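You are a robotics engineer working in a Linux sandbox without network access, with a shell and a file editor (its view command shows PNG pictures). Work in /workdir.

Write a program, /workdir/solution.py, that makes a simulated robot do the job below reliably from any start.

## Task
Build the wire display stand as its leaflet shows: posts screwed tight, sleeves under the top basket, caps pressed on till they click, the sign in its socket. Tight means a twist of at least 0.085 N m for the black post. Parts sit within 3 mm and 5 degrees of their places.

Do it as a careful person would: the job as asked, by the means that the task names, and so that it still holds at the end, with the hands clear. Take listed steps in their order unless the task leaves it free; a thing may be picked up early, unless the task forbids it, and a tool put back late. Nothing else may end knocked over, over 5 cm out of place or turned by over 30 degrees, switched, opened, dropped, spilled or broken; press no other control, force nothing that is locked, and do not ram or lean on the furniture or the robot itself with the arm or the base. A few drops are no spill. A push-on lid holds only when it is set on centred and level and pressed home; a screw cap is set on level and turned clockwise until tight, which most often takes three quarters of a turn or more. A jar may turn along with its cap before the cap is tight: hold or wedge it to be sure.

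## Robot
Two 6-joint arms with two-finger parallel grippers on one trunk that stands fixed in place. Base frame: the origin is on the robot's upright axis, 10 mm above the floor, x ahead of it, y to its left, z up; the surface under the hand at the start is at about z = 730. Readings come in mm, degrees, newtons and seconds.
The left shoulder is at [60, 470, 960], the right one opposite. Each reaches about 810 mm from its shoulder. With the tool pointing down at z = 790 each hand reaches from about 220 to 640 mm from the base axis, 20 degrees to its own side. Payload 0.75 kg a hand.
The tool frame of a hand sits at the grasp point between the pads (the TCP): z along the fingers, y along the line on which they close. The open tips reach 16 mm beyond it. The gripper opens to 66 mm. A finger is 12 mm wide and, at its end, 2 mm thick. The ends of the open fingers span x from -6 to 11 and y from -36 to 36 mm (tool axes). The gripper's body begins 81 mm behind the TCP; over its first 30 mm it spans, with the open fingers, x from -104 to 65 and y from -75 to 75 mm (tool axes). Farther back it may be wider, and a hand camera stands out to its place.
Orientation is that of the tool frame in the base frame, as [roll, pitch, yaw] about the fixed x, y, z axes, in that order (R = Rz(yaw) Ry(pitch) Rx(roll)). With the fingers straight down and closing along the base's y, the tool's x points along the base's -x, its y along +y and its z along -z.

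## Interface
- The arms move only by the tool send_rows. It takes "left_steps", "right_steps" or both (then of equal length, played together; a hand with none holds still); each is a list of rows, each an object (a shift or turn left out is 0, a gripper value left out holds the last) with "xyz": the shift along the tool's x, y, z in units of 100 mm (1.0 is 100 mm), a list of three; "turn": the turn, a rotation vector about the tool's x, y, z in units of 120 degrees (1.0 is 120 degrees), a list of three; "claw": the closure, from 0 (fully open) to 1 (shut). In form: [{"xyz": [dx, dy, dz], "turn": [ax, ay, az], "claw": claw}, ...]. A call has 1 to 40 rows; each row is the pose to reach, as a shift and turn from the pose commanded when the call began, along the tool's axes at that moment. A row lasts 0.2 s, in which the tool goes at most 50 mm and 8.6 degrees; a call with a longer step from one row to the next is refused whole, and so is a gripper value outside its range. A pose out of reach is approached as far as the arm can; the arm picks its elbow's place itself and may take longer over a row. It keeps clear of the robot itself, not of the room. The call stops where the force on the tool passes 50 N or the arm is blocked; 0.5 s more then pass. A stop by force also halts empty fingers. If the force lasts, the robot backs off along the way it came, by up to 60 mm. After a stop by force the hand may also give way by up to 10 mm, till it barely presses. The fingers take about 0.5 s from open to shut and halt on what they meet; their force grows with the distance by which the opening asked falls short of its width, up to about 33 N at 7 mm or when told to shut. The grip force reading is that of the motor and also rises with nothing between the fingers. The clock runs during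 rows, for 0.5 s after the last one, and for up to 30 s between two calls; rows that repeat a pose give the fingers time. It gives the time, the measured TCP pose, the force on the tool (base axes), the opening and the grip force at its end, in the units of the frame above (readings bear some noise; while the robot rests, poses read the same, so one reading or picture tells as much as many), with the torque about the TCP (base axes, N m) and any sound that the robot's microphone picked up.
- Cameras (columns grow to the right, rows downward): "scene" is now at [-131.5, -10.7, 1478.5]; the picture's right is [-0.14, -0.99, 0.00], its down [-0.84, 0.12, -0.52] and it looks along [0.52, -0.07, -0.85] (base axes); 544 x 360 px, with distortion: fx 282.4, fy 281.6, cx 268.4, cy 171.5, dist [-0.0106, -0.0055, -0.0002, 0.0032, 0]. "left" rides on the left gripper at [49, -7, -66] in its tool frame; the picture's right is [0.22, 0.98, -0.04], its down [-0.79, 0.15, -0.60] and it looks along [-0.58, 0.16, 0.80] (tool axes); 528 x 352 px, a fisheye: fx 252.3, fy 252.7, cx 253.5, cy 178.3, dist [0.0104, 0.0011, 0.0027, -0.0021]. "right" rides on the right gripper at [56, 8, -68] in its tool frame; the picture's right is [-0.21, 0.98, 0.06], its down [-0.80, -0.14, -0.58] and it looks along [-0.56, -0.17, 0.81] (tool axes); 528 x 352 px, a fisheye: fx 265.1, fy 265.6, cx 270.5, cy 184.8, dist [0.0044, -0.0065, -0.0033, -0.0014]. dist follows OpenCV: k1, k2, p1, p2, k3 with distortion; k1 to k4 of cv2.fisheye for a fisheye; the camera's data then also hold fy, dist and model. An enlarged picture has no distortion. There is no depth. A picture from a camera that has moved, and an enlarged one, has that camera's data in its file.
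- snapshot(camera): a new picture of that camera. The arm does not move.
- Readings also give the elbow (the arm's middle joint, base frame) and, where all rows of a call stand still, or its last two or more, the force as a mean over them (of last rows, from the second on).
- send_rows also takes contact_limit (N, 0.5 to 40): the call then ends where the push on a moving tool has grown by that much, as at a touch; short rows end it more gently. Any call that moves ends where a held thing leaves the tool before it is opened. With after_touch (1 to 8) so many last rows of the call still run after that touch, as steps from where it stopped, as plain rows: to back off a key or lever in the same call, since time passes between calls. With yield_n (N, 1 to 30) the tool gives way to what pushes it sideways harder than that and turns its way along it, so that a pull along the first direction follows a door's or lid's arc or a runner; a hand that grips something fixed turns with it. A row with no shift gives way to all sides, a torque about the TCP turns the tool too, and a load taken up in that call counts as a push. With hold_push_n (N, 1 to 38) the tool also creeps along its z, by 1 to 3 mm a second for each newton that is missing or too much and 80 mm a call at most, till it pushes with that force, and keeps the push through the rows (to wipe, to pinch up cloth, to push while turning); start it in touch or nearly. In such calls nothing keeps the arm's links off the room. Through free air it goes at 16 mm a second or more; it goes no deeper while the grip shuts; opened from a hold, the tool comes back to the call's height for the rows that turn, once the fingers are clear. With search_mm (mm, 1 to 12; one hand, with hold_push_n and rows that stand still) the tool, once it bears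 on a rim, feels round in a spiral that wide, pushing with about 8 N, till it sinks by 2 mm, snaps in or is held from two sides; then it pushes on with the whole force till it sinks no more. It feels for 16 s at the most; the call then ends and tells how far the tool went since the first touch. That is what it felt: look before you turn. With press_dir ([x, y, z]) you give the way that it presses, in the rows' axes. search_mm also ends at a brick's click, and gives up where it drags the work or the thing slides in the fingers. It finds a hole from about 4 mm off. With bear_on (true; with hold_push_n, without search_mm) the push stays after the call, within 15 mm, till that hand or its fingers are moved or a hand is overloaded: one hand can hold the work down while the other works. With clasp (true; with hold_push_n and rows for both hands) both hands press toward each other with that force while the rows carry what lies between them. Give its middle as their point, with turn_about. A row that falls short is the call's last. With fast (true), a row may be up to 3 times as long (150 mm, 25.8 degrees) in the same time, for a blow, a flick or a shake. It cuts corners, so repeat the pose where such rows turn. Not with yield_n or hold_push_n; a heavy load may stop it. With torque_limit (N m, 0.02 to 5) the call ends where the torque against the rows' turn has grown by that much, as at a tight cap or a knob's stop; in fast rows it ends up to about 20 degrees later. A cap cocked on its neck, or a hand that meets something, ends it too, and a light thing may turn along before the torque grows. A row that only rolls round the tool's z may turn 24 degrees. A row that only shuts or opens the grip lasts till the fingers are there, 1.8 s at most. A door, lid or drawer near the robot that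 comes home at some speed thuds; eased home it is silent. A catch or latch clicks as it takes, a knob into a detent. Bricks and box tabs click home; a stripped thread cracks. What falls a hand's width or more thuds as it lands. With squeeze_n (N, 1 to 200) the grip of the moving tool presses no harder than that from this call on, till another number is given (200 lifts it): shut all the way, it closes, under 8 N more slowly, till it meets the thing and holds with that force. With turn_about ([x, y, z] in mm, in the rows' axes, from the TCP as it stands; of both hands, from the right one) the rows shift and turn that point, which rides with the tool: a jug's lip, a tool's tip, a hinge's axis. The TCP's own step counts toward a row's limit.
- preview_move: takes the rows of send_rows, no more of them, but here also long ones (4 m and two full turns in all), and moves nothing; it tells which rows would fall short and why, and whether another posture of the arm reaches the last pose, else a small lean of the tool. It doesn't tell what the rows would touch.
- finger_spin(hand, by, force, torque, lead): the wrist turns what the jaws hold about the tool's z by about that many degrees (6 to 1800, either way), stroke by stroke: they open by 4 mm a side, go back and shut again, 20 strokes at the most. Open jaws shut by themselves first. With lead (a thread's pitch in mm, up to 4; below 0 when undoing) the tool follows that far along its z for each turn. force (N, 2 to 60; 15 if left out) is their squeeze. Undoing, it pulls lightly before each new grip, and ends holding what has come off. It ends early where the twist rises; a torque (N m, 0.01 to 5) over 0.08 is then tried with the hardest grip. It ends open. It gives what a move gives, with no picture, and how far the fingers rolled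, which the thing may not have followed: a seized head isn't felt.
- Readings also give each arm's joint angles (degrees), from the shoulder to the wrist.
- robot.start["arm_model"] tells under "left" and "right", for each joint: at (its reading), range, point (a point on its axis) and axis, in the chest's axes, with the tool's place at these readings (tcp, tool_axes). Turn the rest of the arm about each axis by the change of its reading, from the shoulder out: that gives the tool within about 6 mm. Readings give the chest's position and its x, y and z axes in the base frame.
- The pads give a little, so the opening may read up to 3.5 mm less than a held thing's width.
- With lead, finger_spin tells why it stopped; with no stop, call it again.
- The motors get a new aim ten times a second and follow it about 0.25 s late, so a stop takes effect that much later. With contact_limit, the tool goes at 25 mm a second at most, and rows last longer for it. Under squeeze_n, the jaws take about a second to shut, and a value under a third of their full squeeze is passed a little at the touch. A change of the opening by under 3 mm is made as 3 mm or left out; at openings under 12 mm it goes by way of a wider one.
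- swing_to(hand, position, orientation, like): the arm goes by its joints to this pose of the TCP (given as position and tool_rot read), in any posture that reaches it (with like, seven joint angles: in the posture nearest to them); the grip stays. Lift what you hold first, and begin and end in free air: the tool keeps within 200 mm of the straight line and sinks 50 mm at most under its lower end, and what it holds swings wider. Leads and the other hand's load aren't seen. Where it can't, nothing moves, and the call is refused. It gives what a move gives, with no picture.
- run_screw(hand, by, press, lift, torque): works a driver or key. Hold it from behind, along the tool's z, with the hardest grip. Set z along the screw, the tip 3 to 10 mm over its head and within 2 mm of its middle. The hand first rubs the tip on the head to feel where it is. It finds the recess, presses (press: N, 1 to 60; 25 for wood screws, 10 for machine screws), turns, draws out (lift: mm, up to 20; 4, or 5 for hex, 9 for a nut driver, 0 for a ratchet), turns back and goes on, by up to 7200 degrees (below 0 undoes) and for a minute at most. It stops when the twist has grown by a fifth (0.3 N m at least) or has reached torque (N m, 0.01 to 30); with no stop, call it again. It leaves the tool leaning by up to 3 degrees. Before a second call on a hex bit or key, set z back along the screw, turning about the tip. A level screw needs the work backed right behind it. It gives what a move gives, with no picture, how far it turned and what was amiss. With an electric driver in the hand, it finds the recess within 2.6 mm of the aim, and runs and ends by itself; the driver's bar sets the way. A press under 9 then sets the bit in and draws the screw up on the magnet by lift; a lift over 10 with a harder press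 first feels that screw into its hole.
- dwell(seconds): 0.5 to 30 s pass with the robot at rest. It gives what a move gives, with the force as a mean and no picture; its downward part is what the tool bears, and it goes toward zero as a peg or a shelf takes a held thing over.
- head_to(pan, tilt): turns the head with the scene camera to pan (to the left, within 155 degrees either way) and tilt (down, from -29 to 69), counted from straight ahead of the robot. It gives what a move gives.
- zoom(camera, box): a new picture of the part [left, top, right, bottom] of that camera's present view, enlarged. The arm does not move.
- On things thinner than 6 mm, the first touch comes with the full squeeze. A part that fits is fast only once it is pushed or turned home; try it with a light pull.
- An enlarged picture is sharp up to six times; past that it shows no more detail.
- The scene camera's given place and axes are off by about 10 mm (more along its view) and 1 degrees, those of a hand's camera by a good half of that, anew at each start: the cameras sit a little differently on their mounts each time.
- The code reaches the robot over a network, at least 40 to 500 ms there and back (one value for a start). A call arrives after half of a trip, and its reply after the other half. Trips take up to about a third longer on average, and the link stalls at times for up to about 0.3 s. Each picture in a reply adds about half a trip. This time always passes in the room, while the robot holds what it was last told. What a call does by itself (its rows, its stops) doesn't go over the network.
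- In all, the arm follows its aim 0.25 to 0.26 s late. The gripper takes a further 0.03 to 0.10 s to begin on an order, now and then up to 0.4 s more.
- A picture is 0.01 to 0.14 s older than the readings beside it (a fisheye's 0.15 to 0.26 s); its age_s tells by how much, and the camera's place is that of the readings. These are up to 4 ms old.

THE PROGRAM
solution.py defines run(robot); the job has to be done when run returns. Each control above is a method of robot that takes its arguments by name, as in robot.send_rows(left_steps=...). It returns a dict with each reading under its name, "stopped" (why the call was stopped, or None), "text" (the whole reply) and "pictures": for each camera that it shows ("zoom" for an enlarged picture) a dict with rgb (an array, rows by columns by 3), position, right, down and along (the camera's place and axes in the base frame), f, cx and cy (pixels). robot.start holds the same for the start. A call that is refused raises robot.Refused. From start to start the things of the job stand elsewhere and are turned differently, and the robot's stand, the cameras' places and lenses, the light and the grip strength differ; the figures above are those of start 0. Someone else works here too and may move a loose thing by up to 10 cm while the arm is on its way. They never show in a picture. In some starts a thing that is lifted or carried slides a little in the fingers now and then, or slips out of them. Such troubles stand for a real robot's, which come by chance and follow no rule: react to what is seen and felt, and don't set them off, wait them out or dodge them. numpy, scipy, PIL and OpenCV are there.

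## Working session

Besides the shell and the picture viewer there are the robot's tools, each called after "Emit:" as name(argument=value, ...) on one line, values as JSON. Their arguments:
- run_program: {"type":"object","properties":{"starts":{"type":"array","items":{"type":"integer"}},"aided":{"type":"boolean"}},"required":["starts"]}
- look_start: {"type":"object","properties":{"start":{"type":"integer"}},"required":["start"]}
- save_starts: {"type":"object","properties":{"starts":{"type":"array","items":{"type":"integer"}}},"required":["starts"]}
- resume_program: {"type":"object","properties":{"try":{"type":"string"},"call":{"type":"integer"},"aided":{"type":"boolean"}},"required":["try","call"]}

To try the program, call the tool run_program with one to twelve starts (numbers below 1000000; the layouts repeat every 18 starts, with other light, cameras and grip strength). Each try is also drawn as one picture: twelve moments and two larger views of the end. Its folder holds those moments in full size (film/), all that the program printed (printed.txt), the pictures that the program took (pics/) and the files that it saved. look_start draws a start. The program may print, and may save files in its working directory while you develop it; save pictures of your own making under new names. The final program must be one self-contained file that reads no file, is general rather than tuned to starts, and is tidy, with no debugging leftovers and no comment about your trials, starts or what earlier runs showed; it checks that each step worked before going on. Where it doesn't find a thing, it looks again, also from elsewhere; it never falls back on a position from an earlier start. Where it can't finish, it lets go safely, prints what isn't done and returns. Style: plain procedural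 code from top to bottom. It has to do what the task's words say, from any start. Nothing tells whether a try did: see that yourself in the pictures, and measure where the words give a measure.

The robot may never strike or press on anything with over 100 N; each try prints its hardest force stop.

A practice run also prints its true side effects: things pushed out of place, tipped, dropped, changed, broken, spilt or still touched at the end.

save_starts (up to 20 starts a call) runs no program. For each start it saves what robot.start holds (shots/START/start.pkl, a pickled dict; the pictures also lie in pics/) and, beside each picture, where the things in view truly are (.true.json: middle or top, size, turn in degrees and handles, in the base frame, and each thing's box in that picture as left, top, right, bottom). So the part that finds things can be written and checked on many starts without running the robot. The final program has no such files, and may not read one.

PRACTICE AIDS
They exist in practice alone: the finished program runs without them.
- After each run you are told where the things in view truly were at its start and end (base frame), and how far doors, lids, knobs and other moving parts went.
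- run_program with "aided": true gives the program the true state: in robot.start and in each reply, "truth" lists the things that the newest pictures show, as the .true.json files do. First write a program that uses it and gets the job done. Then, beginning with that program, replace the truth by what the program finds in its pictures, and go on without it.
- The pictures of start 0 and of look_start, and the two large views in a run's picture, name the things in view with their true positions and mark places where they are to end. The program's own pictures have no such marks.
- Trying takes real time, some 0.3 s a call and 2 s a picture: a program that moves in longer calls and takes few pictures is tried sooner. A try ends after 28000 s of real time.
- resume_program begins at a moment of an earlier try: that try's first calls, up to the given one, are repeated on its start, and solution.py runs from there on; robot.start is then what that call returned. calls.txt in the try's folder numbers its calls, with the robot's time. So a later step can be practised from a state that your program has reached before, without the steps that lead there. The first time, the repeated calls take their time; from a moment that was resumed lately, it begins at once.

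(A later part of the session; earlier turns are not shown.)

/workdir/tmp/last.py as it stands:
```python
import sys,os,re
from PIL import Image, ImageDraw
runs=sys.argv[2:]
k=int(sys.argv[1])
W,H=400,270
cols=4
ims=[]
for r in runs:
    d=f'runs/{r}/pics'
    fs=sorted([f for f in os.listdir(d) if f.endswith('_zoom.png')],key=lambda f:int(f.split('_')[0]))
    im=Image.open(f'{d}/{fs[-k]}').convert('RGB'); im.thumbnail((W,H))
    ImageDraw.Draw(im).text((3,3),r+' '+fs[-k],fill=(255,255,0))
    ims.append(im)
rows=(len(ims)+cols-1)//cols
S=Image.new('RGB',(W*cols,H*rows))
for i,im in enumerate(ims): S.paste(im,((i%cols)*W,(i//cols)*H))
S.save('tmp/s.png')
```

Emit:
run_program(starts=[258,259,260,261,262,263,264,265,266,267,268,269])

```text
start 258: the program ran to its end; ended at 2050 s after 1444 calls; force stops 0; side effects: none; picture: runs/063_start258/film.png
truly, at the start (base frame, mm): stand base middle [602.0, 71.0, 762.0], turned -87.0 degrees; top basket middle [431.0, 77.0, 742.0], turned 100.0 degrees; price sign middle [576.0, -156.0, 770.0], turned -103.0 degrees; tapered sleeve middle [354.0, -165.0, 743.0], turned -109.0 degrees; tapered sleeve middle [412.0, -213.0, 743.0], turned 171.0 degrees; tapered sleeve middle [685.0, -139.0, 743.0], turned 128.0 degrees; tapered sleeve middle [420.0, -268.0, 743.0], turned -163.0 degrees; black post middle [414.0, 351.0, 805.0], turned 29.0 degrees; post cap middle [360.0, -111.0, 738.0], turned 45.0 degrees; black post middle [454.0, 318.0, 805.0], turned -62.0 degrees; post cap middle [366.0, -270.0, 738.0], turned 82.0 degrees; black post middle [494.0, 285.0, 805.0], turned 71.0 degrees; post cap middle [536.0, -234.0, 738.0], turned -126.0 degrees; black post middle [534.0, 252.0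, 805.0], turned -17.0 degrees; post cap middle [340.0, 38.0, 738.0], turned 117.0 degrees; cork parts board middle [501.0, -139.0, 739.0], turned -103.0 degrees
truly, at the end (base frame, mm): stand base middle [415.0, 80.0, 762.0], turned -115.0 degrees; top basket middle [414.0, 81.0, 892.0], turned -115.0 degrees; price sign middle [472.0, 54.0, 923.0], turned -114.0 degrees; tapered sleeve middle [422.0, -37.0, 890.0], turned 151.0 degrees; black post middle [407.0, 199.0, 856.0], turned 168.0 degrees; post cap middle [510.0, 151.0, 926.0], turned 38.0 degrees; black post middle [319.0, 10.0, 856.0], turned 72.0 degrees; post cap middle [422.0, -38.0, 926.0], turned -34.0 degrees; black post middle [422.0, -38.0, 856.0], turned 136.0 degrees; post cap middle [319.0, 10.0, 926.0], turned -124.0 degrees; black post middle [510.0, 151.0, 856.0], turned 142.0 degrees; post cap middle [407.0, 199.0, 926.0], turned 125.0 degrees; post holder middle [474.0, 301.0, 746.0], turned -129.0 degrees; red tray middle [355.0, 492.0, 736.0], turned -114.0 degrees; desk lamp middle [595.0, -478.0, 1118.0], turned -110.0 degrees; cork parts board middle [500.0, -139.0, 739.0], turned -102.0 degrees
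truly, parts that move: desk lamp switch slides from 0 (shut) to 2 (open) mm: -0 at the start, -0 to -0 on the way, -0 at the end
The stand is built.

start 259: the program ran to its end; ended at 2260 s after 1478 calls; force stops 0; side effects: none; picture: runs/063_start259/film.png
truly, at the start (base frame, mm): stand base middle [601.0, 92.0, 778.0], turned -78.0 degrees; top basket middle [435.0, 39.0, 757.0], turned -86.0 degrees; price sign middle [539.0, -153.0, 785.0], turned -83.0 degrees; tapered sleeve middle [504.0, -241.0, 758.0], turned 87.0 degrees; tapered sleeve middle [653.0, -181.0, 758.0], turned -116.0 degrees; tapered sleeve middle [496.0, -191.0, 762.0], turned 28.0 degrees; tapered sleeve middle [591.0, -168.0, 760.0], turned 6.0 degrees; black post middle [382.0, 280.0, 820.0], turned -169.0 degrees; post cap middle [416.0, -146.0, 757.0], turned 98.0 degrees; black post middle [433.0, 291.0, 820.0], turned -35.0 degrees; post cap middle [607.0, -90.0, 754.0], turned 64.0 degrees; black post middle [484.0, 301.0, 820.0], turned 51.0 degrees; post cap middle [336.0, -159.0, 754.0], turned -94.0 degrees; black post middle [534.0, 312.0, 820.0], turned -102.0 degrees; post cap middle [433.0, -230.0, 754.0], turned 136.0 degrees; cork parts board middle [475.0, -152.0, 754.0], turned -85.0 degrees
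truly, at the end (base frame, mm): stand base middle [419.0, 38.0, 778.0], turned -107.0 degrees; top basket middle [419.0, 38.0, 907.0], turned -107.0 degrees; price sign middle [480.0, 20.0, 937.0], turned -107.0 degrees; tapered sleeve middle [444.0, -77.0, 905.0], turned -105.0 degrees; black post middle [335.0, -44.0, 871.0], turned 26.0 degrees; black post middle [395.0, 154.0, 871.0], turned -175.0 degrees; post cap middle [443.0, -77.0, 940.0], turned 98.0 degrees; black post middle [504.0, 121.0, 871.0], turned -107.0 degrees; black post middle [443.0, -77.0, 871.0], turned 80.0 degrees; post holder middle [459.0, 295.0, 761.0], turned -78.0 degrees; red tray middle [367.0, 482.0, 752.0], turned -88.0 degrees; desk lamp middle [574.0, -458.0, 1134.0], turned -50.0 degrees; cork parts board middle [475.0, -152.0, 754.0], turned -85.0 degrees; desk lamp switch middle [659.0, -448.0, 928.0], slid to -0.0 (shut 0.0, open 2.0); price block middle [394.0, 645.0, 767.0], turned -34.0 degrees; folded orange t-shirt middle [557.0, 566.0, 775.0]
truly, parts that move: desk lamp switch slides from 0 (shut) to 2 (open) mm: -0 at the start, -0 to -0 on the way, -0 at the end
The stand is built.

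start 260: the program ran to its end; ended at 2222 s after 1688 calls; force stops 0; side effects: none; picture: runs/063_start260/film.png
truly, at the start (base frame, mm): stand base middle [624.0, -133.0, 774.0], turned -98.0 degrees; top basket middle [451.0, -103.0, 753.0], turned -94.0 degrees; price sign middle [555.0, -322.0, 782.0], turned -98.0 degrees; tapered sleeve middle [342.0, -285.0, 754.0], turned 75.0 degrees; tapered sleeve middle [489.0, -424.0, 754.0], turned 49.0 degrees; tapered sleeve middle [653.0, -294.0, 754.0], turned 147.0 degrees; tapered sleeve middle [643.0, -354.0, 754.0], turned 114.0 degrees; black post middle [444.0, 98.0, 817.0], turned -13.0 degrees; post cap middle [562.0, -371.0, 753.0], turned -111.0 degrees; black post middle [495.0, 86.0, 817.0], turned -84.0 degrees; post cap middle [344.0, -398.0, 749.0], turned -33.0 degrees; black post middle [546.0, 74.0, 817.0], turned -103.0 degrees; post cap middle [348.0, -140.0, 749.0], turned -101.0 degrees; black post middle [597.0, 62.0, 817.0], turned 24.0 degrees; post cap middle [559.0, -432.0, 749.0], turned -43.0 degrees; post holder middle [521.0, 80.0, 757.0], turned -103.0 degrees
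truly, at the end (base frame, mm): stand base middle [431.0, -22.0, 774.0], turned -84.0 degrees; top basket middle [432.0, -21.0, 905.0], turned -85.0 degrees; price sign middle [497.0, -14.0, 936.0], turned -85.0 degrees; tapered sleeve middle [499.0, -120.0, 903.0], turned 40.0 degrees; tapered sleeve middle [364.0, 78.0, 903.0], turned 168.0 degrees; black post middle [498.0, -120.0, 869.0], turned -3.0 degrees; black post middle [364.0, 77.0, 869.0], turned -81.0 degrees; black post middle [478.0, 89.0, 869.0], turned -163.0 degrees; post cap middle [498.0, -120.0, 939.0], turned -118.0 degrees; black post middle [384.0, -132.0, 869.0], turned -67.0 degrees; red tray middle [447.0, 385.0, 748.0], turned -81.0 degrees; cork parts board middle [476.0, -311.0, 750.0], turned -99.0 degrees; price block middle [502.0, 469.0, 763.0], turned -78.0 degrees; desk lamp middle [536.0, -580.0, 1130.0], turned -141.0 degrees; post holder middle [528.0, 115.0, 757.0], turned -119.0 degrees; folded orange t-shirt middle [638.0, 387.0, 771.0]
truly, parts that move: desk lamp switch slides from 0 (shut) to 2 (open) mm: -0 at the start, -0 to -0 on the way, -0 at the end
Setback: no hand can move the cap as it has to.
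Setback: no hand can move the cap as it has to.
Setback: the sleeve is not where it was.
The stand is built.

start 261: the program ran to its end; ended at 2012 s after 1479 calls; force stops 0; side effects: none; picture: runs/063_start261/film.png
truly, at the start (base frame, mm): stand base middle [607.0, 82.0, 779.0], turned -79.0 degrees; top basket middle [425.0, 115.0, 759.0], turned -95.0 degrees; price sign middle [528.0, -160.0, 787.0], turned -102.0 degrees; tapered sleeve middle [675.0, -158.0, 760.0], turned 15.0 degrees; tapered sleeve middle [465.0, -107.0, 763.0], turned -62.0 degrees; tapered sleeve middle [495.0, -244.0, 760.0], turned 163.0 degrees; tapered sleeve middle [473.0, -163.0, 763.0], turned -86.0 degrees; black post middle [467.0, 373.0, 822.0], turned -17.0 degrees; post cap middle [407.0, -34.0, 755.0], turned 89.0 degrees; black post middle [515.0, 352.0, 822.0], turned 132.0 degrees; post cap middle [314.0, -240.0, 755.0], turned 38.0 degrees; black post middle [563.0, 331.0, 822.0], turned -126.0 degrees; post cap middle [357.0, -231.0, 755.0], turned 128.0 degrees; black post middle [610.0, 310.0, 822.0], turned -36.0 degrees; post cap middle [318.0, -142.0, 755.0], turned -19.0 degrees; cork parts board middle [453.0, -144.0, 756.0], turned -102.0 degrees
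truly, at the end (base frame, mm): stand base middle [383.0, 60.0, 779.0], turned -103.0 degrees; top basket middle [383.0, 60.0, 909.0], turned -103.0 degrees; price sign middle [445.0, 46.0, 939.0], turned -103.0 degrees; tapered sleeve middle [462.0, 148.0, 907.0], turned -155.0 degrees; black post middle [414.0, -54.0, 873.0], turned 35.0 degrees; post cap middle [352.0, 174.0, 943.0], turned 116.0 degrees; black post middle [462.0, 148.0, 873.0], turned -146.0 degrees; post cap middle [414.0, -54.0, 943.0], turned -61.0 degrees; black post middle [352.0, 174.0, 873.0], turned -59.0 degrees; post cap middle [462.0, 148.0, 943.0], turned -10.0 degrees; desk lamp middle [557.0, -425.0, 1135.0], turned -96.0 degrees; post holder middle [539.0, 342.0, 763.0], turned -114.0 degrees; red tray middle [370.0, 559.0, 753.0], turned -101.0 degrees; cork parts board middle [452.0, -144.0, 756.0], turned -102.0 degrees; desk lamp switch middle [623.0, -480.0, 929.0], slid to -0.0 (shut 0.0, open 2.0); price block middle [409.0, 671.0, 766.0], turned -123.0 degrees
truly, parts that move: ink pad lid turns from 0 (shut) to 175 (open) degrees: -0 at the start, -0 to -0 on the way, -0 at the end; desk lamp switch slides from 0 (shut) to 2 (open) mm: -0 at the start, -0 to -0 on the way, -0 at the end
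Setback: the sleeve is not where it was.
The stand is built.

start 262: the program ran to its end; ended at 2065 s after 1327 calls; force stops 0; side effects: none; picture: runs/063_start262/film.png
truly, at the start (base frame, mm): stand base middle [595.0, 23.0, 770.0], turned -90.0 degrees; top basket middle [415.0, 7.0, 750.0], turned -85.0 degrees; price sign middle [561.0, -214.0, 779.0], turned -81.0 degrees; tapered sleeve middle [649.0, -133.0, 751.0], turned 158.0 degrees; tapered sleeve middle [674.0, -209.0, 751.0], turned -18.0 degrees; tapered sleeve middle [545.0, -306.0, 751.0], turned 118.0 degrees; tapered sleeve middle [482.0, -253.0, 754.0], turned 50.0 degrees; black post middle [462.0, 271.0, 815.0], turned 25.0 degrees; post cap middle [444.0, -229.0, 750.0], turned 56.0 degrees; black post middle [512.0, 250.0, 815.0], turned 102.0 degrees; post cap middle [347.0, -248.0, 746.0], turned 101.0 degrees; black post middle [561.0, 230.0, 815.0], turned -110.0 degrees; post cap middle [483.0, -144.0, 746.0], turned 95.0 degrees; black post middle [611.0, 210.0, 815.0], turned 105.0 degrees; post cap middle [658.0, -256.0, 746.0], turned -144.0 degrees; cork parts board middle [497.0, -224.0, 747.0], turned -69.0 degrees
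truly, at the end (base frame, mm): stand base middle [397.0, -3.0, 770.0], turned -92.0 degrees; top basket middle [397.0, -4.0, 904.0], turned -92.0 degrees; price sign middle [463.0, -6.0, 935.0], turned -91.0 degrees; tapered sleeve middle [335.0, -108.0, 902.0], turned 106.0 degrees; tapered sleeve middle [452.0, -112.0, 902.0], turned 91.0 degrees; black post middle [335.0, -108.0, 867.0], turned -171.0 degrees; post cap middle [335.0, -108.0, 938.0], turned 79.0 degrees; black post middle [459.0, 101.0, 867.0], turned -70.0 degrees; black post middle [342.0, 105.0, 867.0], turned 55.0 degrees; post cap middle [451.0, -112.0, 938.0], turned 103.0 degrees; black post middle [451.0, -112.0, 867.0], turned -92.0 degrees; red tray middle [385.0, 424.0, 744.0], turned -83.0 degrees; price block middle [312.0, 513.0, 758.0], turned -114.0 degrees; cork parts board middle [500.0, -223.0, 747.0], turned -69.0 degrees; post holder middle [537.0, 241.0, 753.0], turned -113.0 degrees; folded orange t-shirt middle [568.0, 482.0, 767.0]
The stand is built.

start 263: the program ran to its end; ended at 2264 s after 1451 calls; force stops 0; side effects: none; picture: runs/063_start263/film.png
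truly, at the start (base frame, mm): stand base middle [605.0, 48.0, 769.0], turned -69.0 degrees; top basket middle [437.0, -24.0, 749.0], turned -80.0 degrees; price sign middle [564.0, -195.0, 777.0], turned -82.0 degrees; tapered sleeve middle [358.0, -173.0, 750.0], turned 127.0 degrees; tapered sleeve middle [556.0, -307.0, 750.0], turned 83.0 degrees; tapered sleeve middle [728.0, -229.0, 750.0], turned -113.0 degrees; tapered sleeve middle [650.0, -186.0, 750.0], turned 7.0 degrees; black post middle [487.0, 225.0, 811.0], turned -49.0 degrees; post cap middle [439.0, -318.0, 745.0], turned -118.0 degrees; black post middle [532.0, 250.0, 811.0], turned 119.0 degrees; post cap middle [650.0, -261.0, 745.0], turned -64.0 degrees; black post middle [576.0, 274.0, 811.0], turned -15.0 degrees; post cap middle [390.0, -331.0, 745.0], turned -80.0 degrees; black post middle [621.0, 299.0, 811.0], turned 42.0 degrees; post cap middle [323.0, 29.0, 745.0], turned 122.0 degrees; price block middle [351.0, 533.0, 757.0], turned -115.0 degrees
truly, at the end (base frame, mm): stand base middle [407.0, -6.0, 769.0], turned -95.0 degrees; top basket middle [408.0, -5.0, 896.0], turned -95.0 degrees; price sign middle [470.0, -11.0, 926.0], turned -95.0 degrees; tapered sleeve middle [454.0, -112.0, 894.0], turned 111.0 degrees; tapered sleeve middle [472.0, 91.0, 894.0], turned -73.0 degrees; tapered sleeve middle [361.0, 101.0, 894.0], turned 6.0 degrees; black post middle [343.0, -102.0, 861.0], turned 169.0 degrees; post cap middle [343.0, -102.0, 929.0], turned -133.0 degrees; black post middle [472.0, 91.0, 861.0], turned -42.0 degrees; post cap middle [454.0, -112.0, 929.0], turned -43.0 degrees; black post middle [361.0, 101.0, 861.0], turned -146.0 degrees; post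 cap middle [361.0, 101.0, 929.0], turned 70.0 degrees; black post middle [454.0, -112.0, 861.0], turned -19.0 degrees; post cap middle [472.0, 91.0, 929.0], turned 25.0 degrees; red tray middle [363.0, 431.0, 744.0], turned -98.0 degrees; price block middle [351.0, 533.0, 757.0], turned -115.0 degrees
The stand is built.

start 264: the program ran to its end; ended at 2131 s after 1570 calls; force stops 0; side effects: none; picture: runs/063_start264/film.png
truly, at the start (base frame, mm): stand base middle [595.0, 123.0, 762.0], turned -111.0 degrees; top basket middle [408.0, 116.0, 742.0], turned -96.0 degrees; price sign middle [523.0, -126.0, 770.0], turned -104.0 degrees; tapered sleeve middle [310.0, 175.0, 743.0], turned -68.0 degrees; tapered sleeve middle [631.0, -108.0, 743.0], turned -79.0 degrees; tapered sleeve middle [334.0, -190.0, 743.0], turned 31.0 degrees; tapered sleeve middle [594.0, -81.0, 743.0], turned 68.0 degrees; black post middle [457.0, 288.0, 805.0], turned 30.0 degrees; post cap middle [473.0, -135.0, 742.0], turned -139.0 degrees; black post middle [507.0, 302.0, 805.0], turned 58.0 degrees; post cap middle [322.0, -24.0, 739.0], turned 15.0 degrees; black post middle [556.0, 316.0, 805.0], turned -82.0 degrees; post cap middle [392.0, -194.0, 739.0], turned 113.0 degrees; black post middle [605.0, 330.0, 805.0], turned 124.0 degrees; post cap middle [426.0, -55.0, 742.0], turned -15.0 degrees; cork parts board middle [449.0, -108.0, 739.0], turned -104.0 degrees
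truly, at the end (base frame, mm): stand base middle [393.0, 96.0, 762.0], turned -114.0 degrees; top basket middle [393.0, 96.0, 890.0], turned -114.0 degrees; price sign middle [451.0, 71.0, 920.0], turned -114.0 degrees; tapered sleeve middle [401.0, -20.0, 888.0], turned -75.0 degrees; black post middle [401.0, -20.0, 855.0], turned 26.0 degrees; post cap middle [401.0, -20.0, 923.0], turned -79.0 degrees; black post middle [486.0, 166.0, 855.0], turned 74.0 degrees; post cap middle [384.0, 213.0, 923.0], turned 66.0 degrees; black post middle [300.0, 26.0, 855.0], turned -116.0 degrees; black post middle [384.0, 213.0, 855.0], turned 135.0 degrees; post cap middle [486.0, 166.0, 923.0], turned -54.0 degrees; desk lamp middle [466.0, -412.0, 1119.0], turned -138.0 degrees; desk lamp switch middle [479.0, -497.0, 913.0], slid to -0.0 (shut 0.0, open 2.0); post holder middle [529.0, 309.0, 746.0], turned -74.0 degrees; red tray middle [375.0, 565.0, 737.0], turned -78.0 degrees; cork parts board middle [453.0, -109.0, 739.0], turned -104.0 degrees
truly, parts that move: ink pad lid turns from 0 (shut) to 175 (open) degrees: -0 at the start, -0 to -0 on the way, -0 at the end; desk lamp switch slides from 0 (shut) to 2 (open) mm: -0 at the start, -0 to -0 on the way, -0 at the end
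The stand is built.

start 265: the program ran to its end; ended at 2588 s after 1531 calls; force stops 0; side effects: none; picture: runs/063_start265/film.png
truly, at the start (base frame, mm): stand base middle [614.0, 131.0, 767.0], turned -88.0 degrees; top basket middle [449.0, 120.0, 746.0], turned -89.0 degrees; price sign middle [547.0, -102.0, 775.0], turned -94.0 degrees; tapered sleeve middle [658.0, -117.0, 747.0], turned 61.0 degrees; tapered sleeve middle [375.0, -113.0, 751.0], turned -173.0 degrees; tapered sleeve middle [319.0, -113.0, 747.0], turned 162.0 degrees; tapered sleeve middle [331.0, -196.0, 747.0], turned 105.0 degrees; black post middle [439.0, 400.0, 811.0], turned -174.0 degrees; post cap middle [502.0, -200.0, 742.0], turned 46.0 degrees; black post middle [484.0, 371.0, 811.0], turned 84.0 degrees; post cap middle [381.0, -170.0, 742.0], turned 165.0 degrees; black post middle [528.0, 342.0, 811.0], turned -141.0 degrees; post cap middle [440.0, -58.0, 746.0], turned 138.0 degrees; black post middle [573.0, 313.0, 811.0], turned 51.0 degrees; post cap middle [444.0, -124.0, 746.0], turned 173.0 degrees; cork parts board middle [468.0, -97.0, 743.0], turned -94.0 degrees
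truly, at the end (base frame, mm): stand base middle [409.0, 194.0, 767.0], turned -96.0 degrees; top basket middle [410.0, 193.0, 900.0], turned -96.0 degrees; price sign middle [476.0, 186.0, 931.0], turned -96.0 degrees; tapered sleeve middle [478.0, 294.0, 898.0], turned -169.0 degrees; black post middle [362.0, 305.0, 863.0], turned -71.0 degrees; post cap middle [457.0, 82.0, 934.0], turned 158.0 degrees; black post middle [341.0, 94.0, 863.0], turned -171.0 degrees; post cap middle [341.0, 94.0, 934.0], turned -50.0 degrees; black post middle [457.0, 82.0, 863.0], turned -40.0 degrees; post cap middle [362.0, 305.0, 934.0], turned 131.0 degrees; black post middle [477.0, 294.0, 863.0], turned 149.0 degrees; post cap middle [477.0, 294.0, 934.0], turned 72.0 degrees; desk lamp middle [508.0, -428.0, 1122.0], turned -136.0 degrees; post holder middle [504.0, 357.0, 750.0], turned -123.0 degrees; ink pad lid middle [434.0, -651.0, 908.0], turned to -0.0 degrees (shut 0.0, open 175.0); red tray middle [448.0, 552.0, 741.0], turned -90.0 degrees
truly, parts that move: ink pad lid turns from 0 (shut) to 175 (open) degrees: -0 at the start, -0 to -0 on the way, -0 at the end
Setback: the cap is not where it was.
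The stand is built.

start 266: the program ran to its end; ended at 2399 s after 1639 calls; force stops 0; side effects: none; picture: runs/063_start266/film.png
truly, at the start (base frame, mm): stand base middle [620.0, 67.0, 776.0], turned -92.0 degrees; top basket middle [452.0, 80.0, 755.0], turned -96.0 degrees; price sign middle [584.0, -141.0, 785.0], turned -83.0 degrees; tapered sleeve middle [345.0, -96.0, 756.0], turned -46.0 degrees; tapered sleeve middle [689.0, -186.0, 756.0], turned -19.0 degrees; tapered sleeve middle [613.0, -213.0, 756.0], turned 18.0 degrees; tapered sleeve middle [536.0, -252.0, 756.0], turned 31.0 degrees; black post middle [493.0, 306.0, 821.0], turned -3.0 degrees; post cap middle [355.0, -244.0, 751.0], turned -41.0 degrees; black post middle [547.0, 306.0, 821.0], turned -110.0 degrees; post cap middle [409.0, -175.0, 755.0], turned -123.0 degrees; black post middle [601.0, 306.0, 821.0], turned -130.0 degrees; post cap middle [612.0, -253.0, 751.0], turned 27.0 degrees; black post middle [656.0, 307.0, 821.0], turned -83.0 degrees; post cap middle [681.0, -116.0, 751.0], turned 80.0 degrees; post holder middle [574.0, 306.0, 759.0], turned -90.0 degrees
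truly, at the end (base frame, mm): stand base middle [425.0, 36.0, 776.0], turned -101.0 degrees; top basket middle [424.0, 36.0, 913.0], turned -101.0 degrees; price sign middle [490.0, 24.0, 944.0], turned -101.0 degrees; tapered sleeve middle [461.0, -82.0, 911.0], turned -6.0 degrees; black post middle [345.0, -59.0, 875.0], turned 121.0 degrees; black post middle [388.0, 155.0, 875.0], turned 34.0 degrees; black post middle [504.0, 132.0, 875.0], turned 5.0 degrees; black post middle [462.0, -82.0, 875.0], turned 26.0 degrees; post cap middle [345.0, -59.0, 947.0], turned 47.0 degrees; desk lamp middle [524.0, -414.0, 1131.0], turned -108.0 degrees; desk lamp switch middle [578.0, -480.0, 925.0], slid to -0.0 (shut 0.0, open 2.0); post holder middle [574.0, 306.0, 759.0], turned -90.0 degrees; red tray middle [461.0, 561.0, 749.0], turned -117.0 degrees; cork parts board middle [504.0, -152.0, 752.0], turned -83.0 degrees
truly, parts that move: desk lamp switch slides from 0 (shut) to 2 (open) mm: -0 at the start, -0 to -0 on the way, -0 at the end
Setback: the left hand was stopped.
The stand is built.

start 267: the program ran to its end; ended at 2817 s after 1530 calls; force stops 0; side effects: none; picture: runs/063_start267/film.png
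truly, at the start (base frame, mm): stand base middle [601.0, 73.0, 782.0], turned -87.0 degrees; top basket middle [414.0, 76.0, 760.0], turned -96.0 degrees; price sign middle [552.0, -131.0, 790.0], turned -91.0 degrees; tapered sleeve middle [349.0, -222.0, 761.0], turned 110.0 degrees; tapered sleeve middle [460.0, -228.0, 761.0], turned -82.0 degrees; tapered sleeve middle [477.0, -80.0, 765.0], turned 117.0 degrees; tapered sleeve middle [594.0, -230.0, 761.0], turned 25.0 degrees; black post middle [438.0, 334.0, 827.0], turned -82.0 degrees; post cap middle [338.0, -128.0, 757.0], turned -159.0 degrees; black post middle [485.0, 307.0, 827.0], turned 164.0 degrees; post cap middle [392.0, -172.0, 760.0], turned 57.0 degrees; black post middle [532.0, 280.0, 827.0], turned 63.0 degrees; post cap middle [392.0, -248.0, 757.0], turned -150.0 degrees; black post middle [579.0, 252.0, 827.0], turned 105.0 degrees; post holder middle [509.0, 293.0, 764.0], turned -120.0 degrees; cork parts board middle [472.0, -130.0, 757.0], turned -91.0 degrees
truly, at the end (base frame, mm): stand base middle [410.0, 74.0, 782.0], turned -117.0 degrees; top basket middle [409.0, 74.0, 918.0], turned -117.0 degrees; price sign middle [469.0, 43.0, 949.0], turned -117.0 degrees; tapered sleeve middle [412.0, -50.0, 916.0], turned 94.0 degrees; black post middle [412.0, -50.0, 880.0], turned 174.0 degrees; black post middle [407.0, 198.0, 880.0], turned 80.0 degrees; post cap middle [412.0, -50.0, 953.0], turned 76.0 degrees; black post middle [307.0, 5.0, 880.0], turned -37.0 degrees; black post middle [513.0, 143.0, 880.0], turned 5.0 degrees; post cap middle [407.0, 198.0, 953.0], turned -174.0 degrees; desk lamp middle [544.0, -386.0, 1136.0], turned -131.0 degrees; desk lamp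 switch middle [567.0, -468.0, 930.0], slid to -0.0 (shut 0.0, open 2.0); red tray middle [333.0, 498.0, 755.0], turned -59.0 degrees; post holder middle [509.0, 293.0, 764.0], turned -120.0 degrees; cork parts board middle [475.0, -128.0, 758.0], turned -90.0 degrees; price block middle [310.0, 675.0, 761.0], turned -65.0 degrees
truly, parts that move: desk lamp switch slides from 0 (shut) to 2 (open) mm: -0 at the start, -0 to -0 on the way, -0 at the end
The stand is built.

start 268: the program ran to its end; ended at 1880 s after 1353 calls; force stops 0; side effects: none; picture: runs/063_start268/film.png
truly, at the start (base frame, mm): stand base middle [618.0, -111.0, 774.0], turned -110.0 degrees; top basket middle [450.0, -95.0, 754.0], turned -103.0 degrees; price sign middle [529.0, -288.0, 781.0], turned -90.0 degrees; tapered sleeve middle [337.0, -140.0, 755.0], turned 176.0 degrees; tapered sleeve middle [643.0, -355.0, 755.0], turned -76.0 degrees; tapered sleeve middle [547.0, -247.0, 758.0], turned -98.0 degrees; tapered sleeve middle [319.0, -291.0, 755.0], turned 35.0 degrees; black post middle [453.0, 198.0, 816.0], turned -25.0 degrees; post cap middle [464.0, -379.0, 750.0], turned -56.0 degrees; black post middle [503.0, 194.0, 816.0], turned -84.0 degrees; post cap middle [615.0, -264.0, 750.0], turned -34.0 degrees; black post middle [554.0, 190.0, 816.0], turned 34.0 degrees; post cap middle [602.0, -319.0, 750.0], turned -121.0 degrees; black post middle [605.0, 186.0, 816.0], turned 1.0 degrees; post cap middle [402.0, -362.0, 750.0], turned 137.0 degrees; post holder middle [529.0, 192.0, 757.0], turned -95.0 degrees
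truly, at the end (base frame, mm): stand base middle [403.0, 26.0, 774.0], turned -104.0 degrees; top basket middle [403.0, 27.0, 901.0], turned -104.0 degrees; price sign middle [464.0, 12.0, 931.0], turned -104.0 degrees; tapered sleeve middle [433.0, -86.0, 899.0], turned -76.0 degrees; black post middle [325.0, -60.0, 866.0], turned 147.0 degrees; post cap middle [373.0, 138.0, 934.0], turned 81.0 degrees; black post middle [481.0, 112.0, 866.0], turned 77.0 degrees; post cap middle [325.0, -60.0, 934.0], turned -38.0 degrees; black post middle [373.0, 138.0, 866.0], turned -155.0 degrees; post cap middle [433.0, -86.0, 934.0], turned -41.0 degrees; black post middle [433.0, -86.0, 866.0], turned 173.0 degrees; post cap middle [481.0, 112.0, 934.0], turned -42.0 degrees; red tray middle [375.0, 398.0, 748.0], turned -69.0 degrees; cork parts board middle [457.0, -288.0, 751.0], turned -90.0 degrees; desk lamp middle [495.0, -540.0, 1130.0], turned -137.0 degrees; price block middle [363.0, 546.0, 763.0], turned -72.0 degrees
The stand is built.

start 269: the program ran to its end; ended at 2024 s after 1492 calls; force stops 0; side effects: none; picture: runs/063_start269/film.png
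truly, at the start (base frame, mm): stand base middle [577.0, 52.0, 778.0], turned -85.0 degrees; top basket middle [389.0, 58.0, 757.0], turned 88.0 degrees; price sign middle [544.0, -185.0, 786.0], turned -95.0 degrees; tapered sleeve middle [496.0, -172.0, 762.0], turned -156.0 degrees; tapered sleeve middle [564.0, -273.0, 758.0], turned -171.0 degrees; tapered sleeve middle [452.0, -213.0, 762.0], turned -113.0 degrees; tapered sleeve middle [403.0, -284.0, 758.0], turned 66.0 degrees; black post middle [387.0, 260.0, 822.0], turned -100.0 degrees; post cap middle [368.0, -255.0, 753.0], turned -62.0 degrees; black post middle [440.0, 260.0, 822.0], turned 34.0 degrees; post cap middle [327.0, -207.0, 753.0], turned -125.0 degrees; black post middle [493.0, 260.0, 822.0], turned 153.0 degrees; post cap middle [331.0, -279.0, 753.0], turned -173.0 degrees; black post middle [547.0, 259.0, 822.0], turned -134.0 degrees; post cap middle [630.0, -141.0, 753.0], turned -172.0 degrees; post holder middle [467.0, 260.0, 761.0], turned -90.0 degrees
truly, at the end (base frame, mm): stand base middle [395.0, 23.0, 778.0], turned -94.0 degrees; top basket middle [395.0, 23.0, 911.0], turned -95.0 degrees; price sign middle [460.0, 18.0, 942.0], turned -95.0 degrees; tapered sleeve middle [444.0, -88.0, 909.0], turned -103.0 degrees; black post middle [346.0, 134.0, 875.0], turned 142.0 degrees; post cap middle [445.0, -87.0, 945.0], turned -119.0 degrees; black post middle [461.0, 125.0, 875.0], turned -124.0 degrees; post cap middle [461.0, 125.0, 945.0], turned -58.0 degrees; black post middle [445.0, -87.0, 875.0], turned -48.0 degrees; desk lamp middle [497.0, -496.0, 1134.0], turned -58.0 degrees; post holder middle [467.0, 259.0, 761.0], turned -90.0 degrees; red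 tray middle [394.0, 471.0, 751.0], turned -111.0 degrees; cork parts board middle [467.0, -178.0, 754.0], turned -95.0 degrees; price block middle [417.0, 571.0, 767.0], turned -29.0 degrees; folded orange t-shirt middle [594.0, 490.0, 775.0]; folded orange t-shirt middle [595.0, 498.0, 755.0]
truly, parts that move: desk lamp switch slides from 0 (shut) to 2 (open) mm: -0 at the start, -0 to -0 on the way, -0 at the end
Setback: the sleeve is not where it was.
The stand is built.
```

```bash
cd /workdir && cmp solution.py solution_063.py && echo same && wc -l solution.py && python -c "import ast;ast.parse(open('solution.py').read());print('ok')" && ls runs | grep ^063_ && python tmp/last.py 1 $(ls runs | grep ^063_); grep -n -i -E "open\(|imwrite|truth|pickle|\.save\(" solution.py | head
```

```text
same
2999 solution.py
ok
063_start258
063_start259
063_start260
063_start261
063_start262
063_start263
063_start264
063_start265
063_start266
063_start267
063_start268
063_start269
```

View /workdir/tmp/s.png

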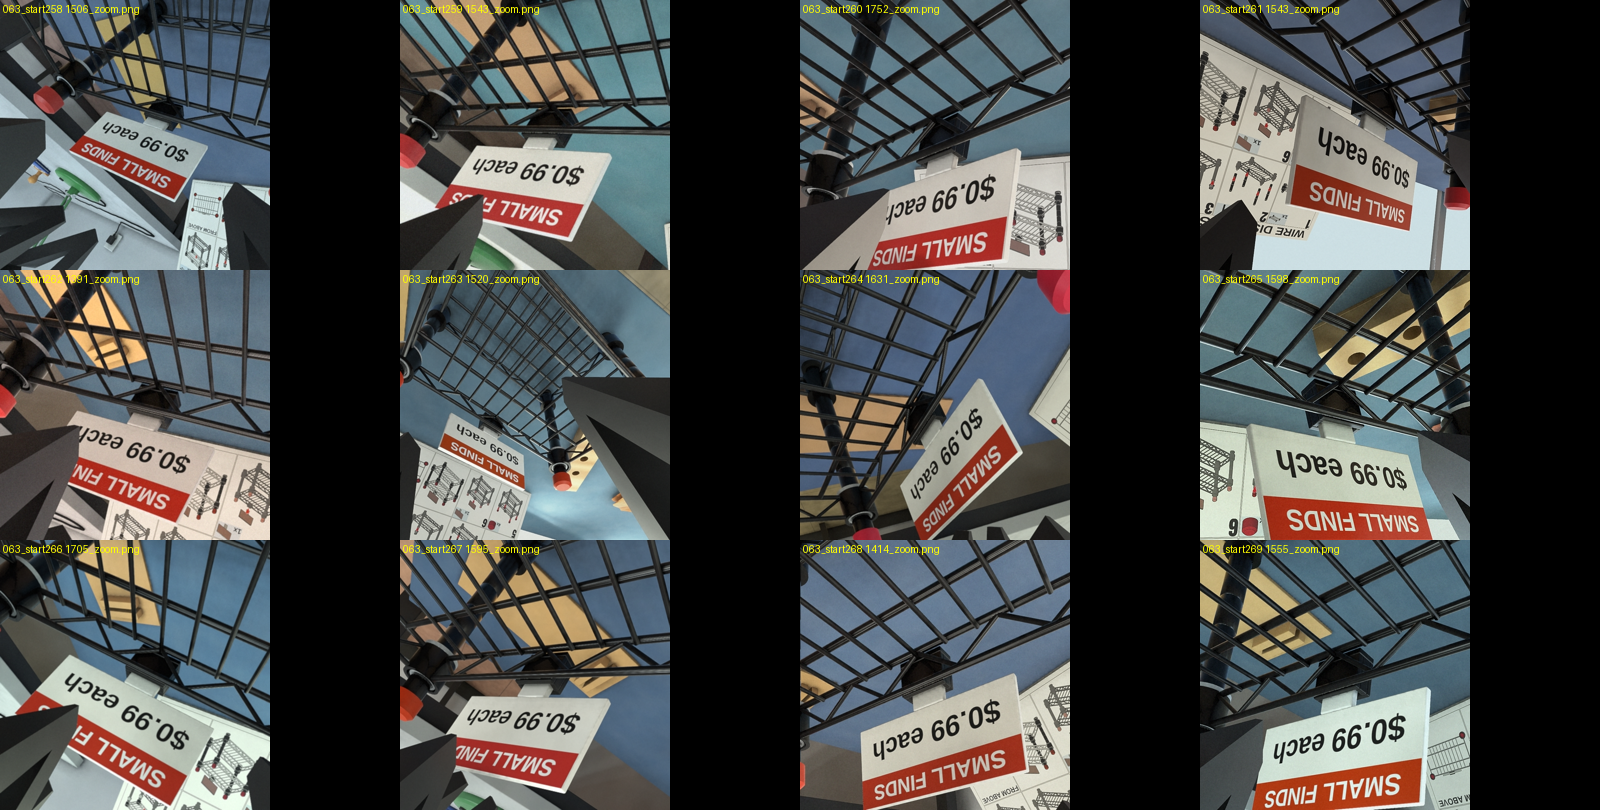

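```bash
cd /workdir && ls -la tmp/s.png && ls runs/063_start266 && for r in $(ls runs | grep ^063_); do echo "== $r"; cat runs/$r/printed.txt; done
```

```text
-rw-r--r-- 1 agent agent 1606998 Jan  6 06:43 tmp/s.png
calls.txt
film
film.png
pics
printed.txt
solution.py
== 063_start258
The stand is built.
== 063_start259
The stand is built.
== 063_start260
Setback: no hand can move the cap as it has to.
Setback: no hand can move the cap as it has to.
Setback: the sleeve is not where it was.
The stand is built.
== 063_start261
Setback: the sleeve is not where it was.
The stand is built.
== 063_start262
The stand is built.
== 063_start263
The stand is built.
== 063_start264
The stand is built.
== 063_start265
Setback: the cap is not where it was.
The stand is built.
== 063_start266
Setback: the left hand was stopped.
The stand is built.
== 063_start267
The stand is built.
== 063_start268
The stand is built.
== 063_start269
Setback: the sleeve is not where it was.
The stand is built.
```

```bash
cd /workdir && ls runs/063_start266/film && python -c "
from PIL import Image
import glob
for f in sorted(glob.glob('runs/063_start266/film/*'))[-3:]: print(f, Image.open(f).size)
print(Image.open('runs/063_start266/film.png').size)"; grep -n -i -E "stop|block|thud" runs/063_start266/calls.txt | head -20; head -5 runs/063_start266/calls.txt; grep -n "was stopped" solution.py
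```

```text
00_0s.png
01_47s.png
02_120s.png
03_187s.png
04_388s.png
05_592s.png
06_815s.png
07_1006s.png
08_1375s.png
09_1697s.png
10_2199s.png
11_2399s.png
runs/063_start266/film/09_1697s.png (640, 400)
runs/063_start266/film/10_2199s.png (640, 400)
runs/063_start266/film/11_2399s.png (640, 400)
(1280, 1000)
1 1.8 s swing_to
2 3.7 s swing_to
3 5.8 s swing_to
4 6.9 s dwell
5 7.1 s snapshot
373:        raise Trouble("the %s arm was stopped on its way: %s" % (hand, reply["stopped"]))
384:            raise Trouble("the %s arm was stopped on its way" % hand)
2040:        raise Trouble("the %s hand was stopped" % hand)
```

View /workdir/runs/063_start266/film.png

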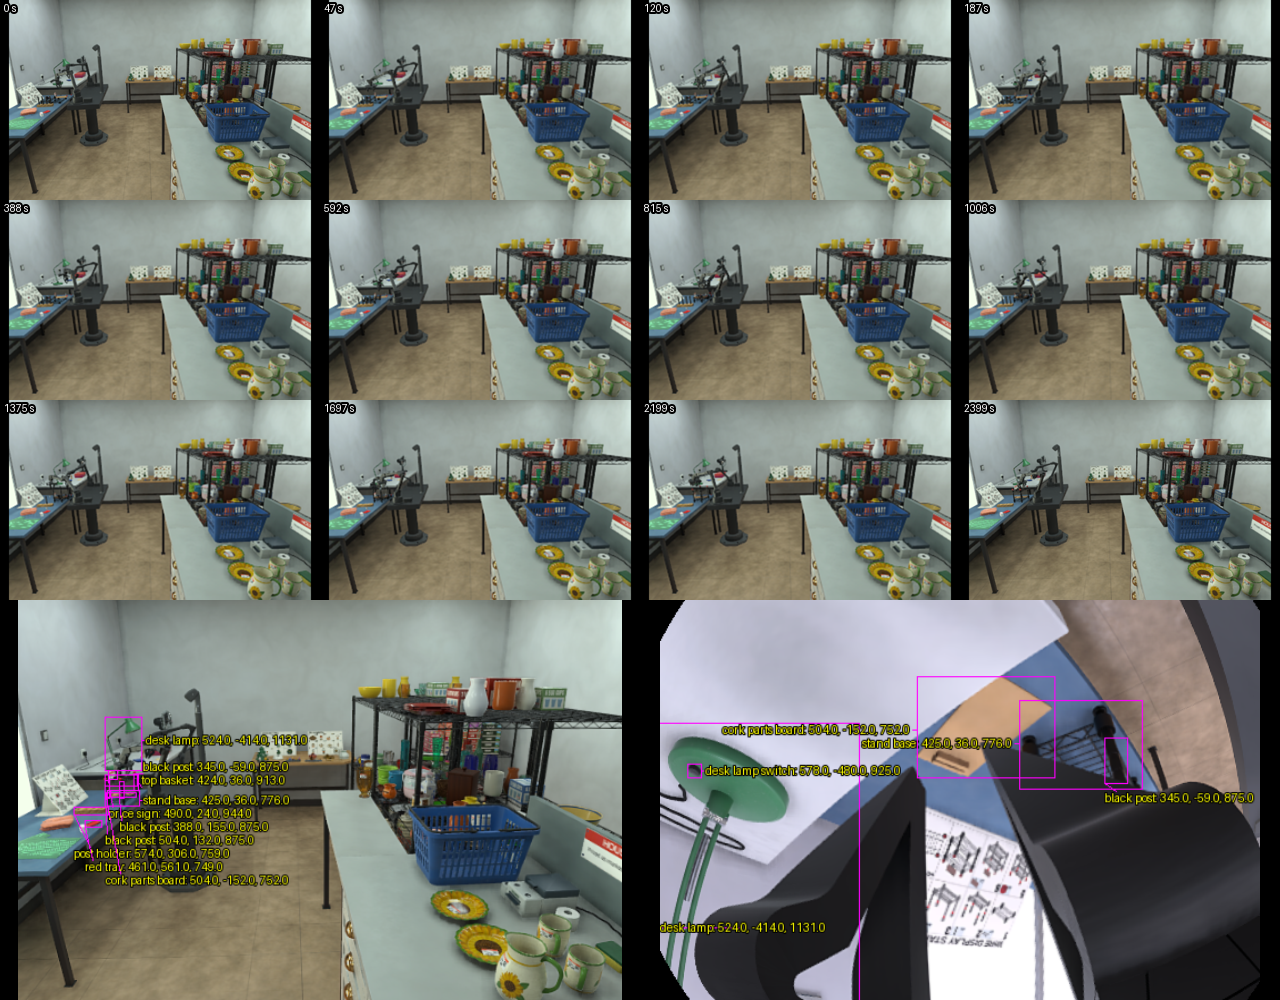

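```bash
cd /workdir && sed -n 2020,2045p solution.py && cmp solution.py solution_063.py && for r in runs/063_*; do cmp solution.py $r/solution.py || echo "differs $r"; done; echo checked; for r in runs/063_*; do echo $r $(ls $r/pics | grep png | sort -n | tail -4 | tr '\n' ' '); done
```

```text
    return apply(frame, grid(*[(-size, size) for size in half]))


# ---------------------------------------------------------------- taking things and setting them down

THICKNESS = {"post": 15.9, "sleeve": 21.2, "cap": 21.6, "sign": 4.0, "tongue": 20.0, "base": 15.6, "basket": 3.6}


def is_gripping(job, hand, kind):
    return job[hand]["width"] > max(THICKNESS[kind] * job["scale"] - 4, 2.4 if kind == "basket" else 1.0)


def check_grip(job, hand):
    kind = job[hand]["load"]["kind"]
    if not is_gripping(job, hand, kind):
        raise Trouble("the %s has slipped from the %s hand" % (kind, hand))


def slide_to(job, hand, tool, step=5.0):
    if not glide(job, hand, tool, step):
        raise Trouble("the %s hand was stopped" % hand)


def leaned(hand, tool, degrees):
    """The tool's pose with the fingers turned outward, which lets the arm reach farther."""
    outward = rot_z(bearing(hand, tool[:3, 3]))
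checked
runs/063_start258 1498_zoom.png 1499_zoom.png 1505_zoom.png 1506_zoom.png
runs/063_start259 1535_zoom.png 1538_zoom.png 1542_zoom.png 1543_zoom.png
runs/063_start260 1744_zoom.png 1747_zoom.png 1751_zoom.png 1752_zoom.png
runs/063_start261 1534_zoom.png 1535_zoom.png 1542_zoom.png 1543_zoom.png
runs/063_start262 1383_zoom.png 1386_zoom.png 1390_zoom.png 1391_zoom.png
runs/063_start263 1508_zoom.png 1512_zoom.png 1513_zoom.png 1520_zoom.png
runs/063_start264 1623_zoom.png 1626_zoom.png 1630_zoom.png 1631_zoom.png
runs/063_start265 1590_zoom.png 1593_zoom.png 1597_zoom.png 1598_zoom.png
runs/063_start266 1697_zoom.png 1700_zoom.png 1704_zoom.png 1705_zoom.png
runs/063_start267 1586_zoom.png 1590_zoom.png 1594_zoom.png 1595_zoom.png
runs/063_start268 1406_zoom.png 1409_zoom.png 1413_zoom.png 1414_zoom.png
runs/063_start269 1547_zoom.png 1550_zoom.png 1554_zoom.png 1555_zoom.png
```

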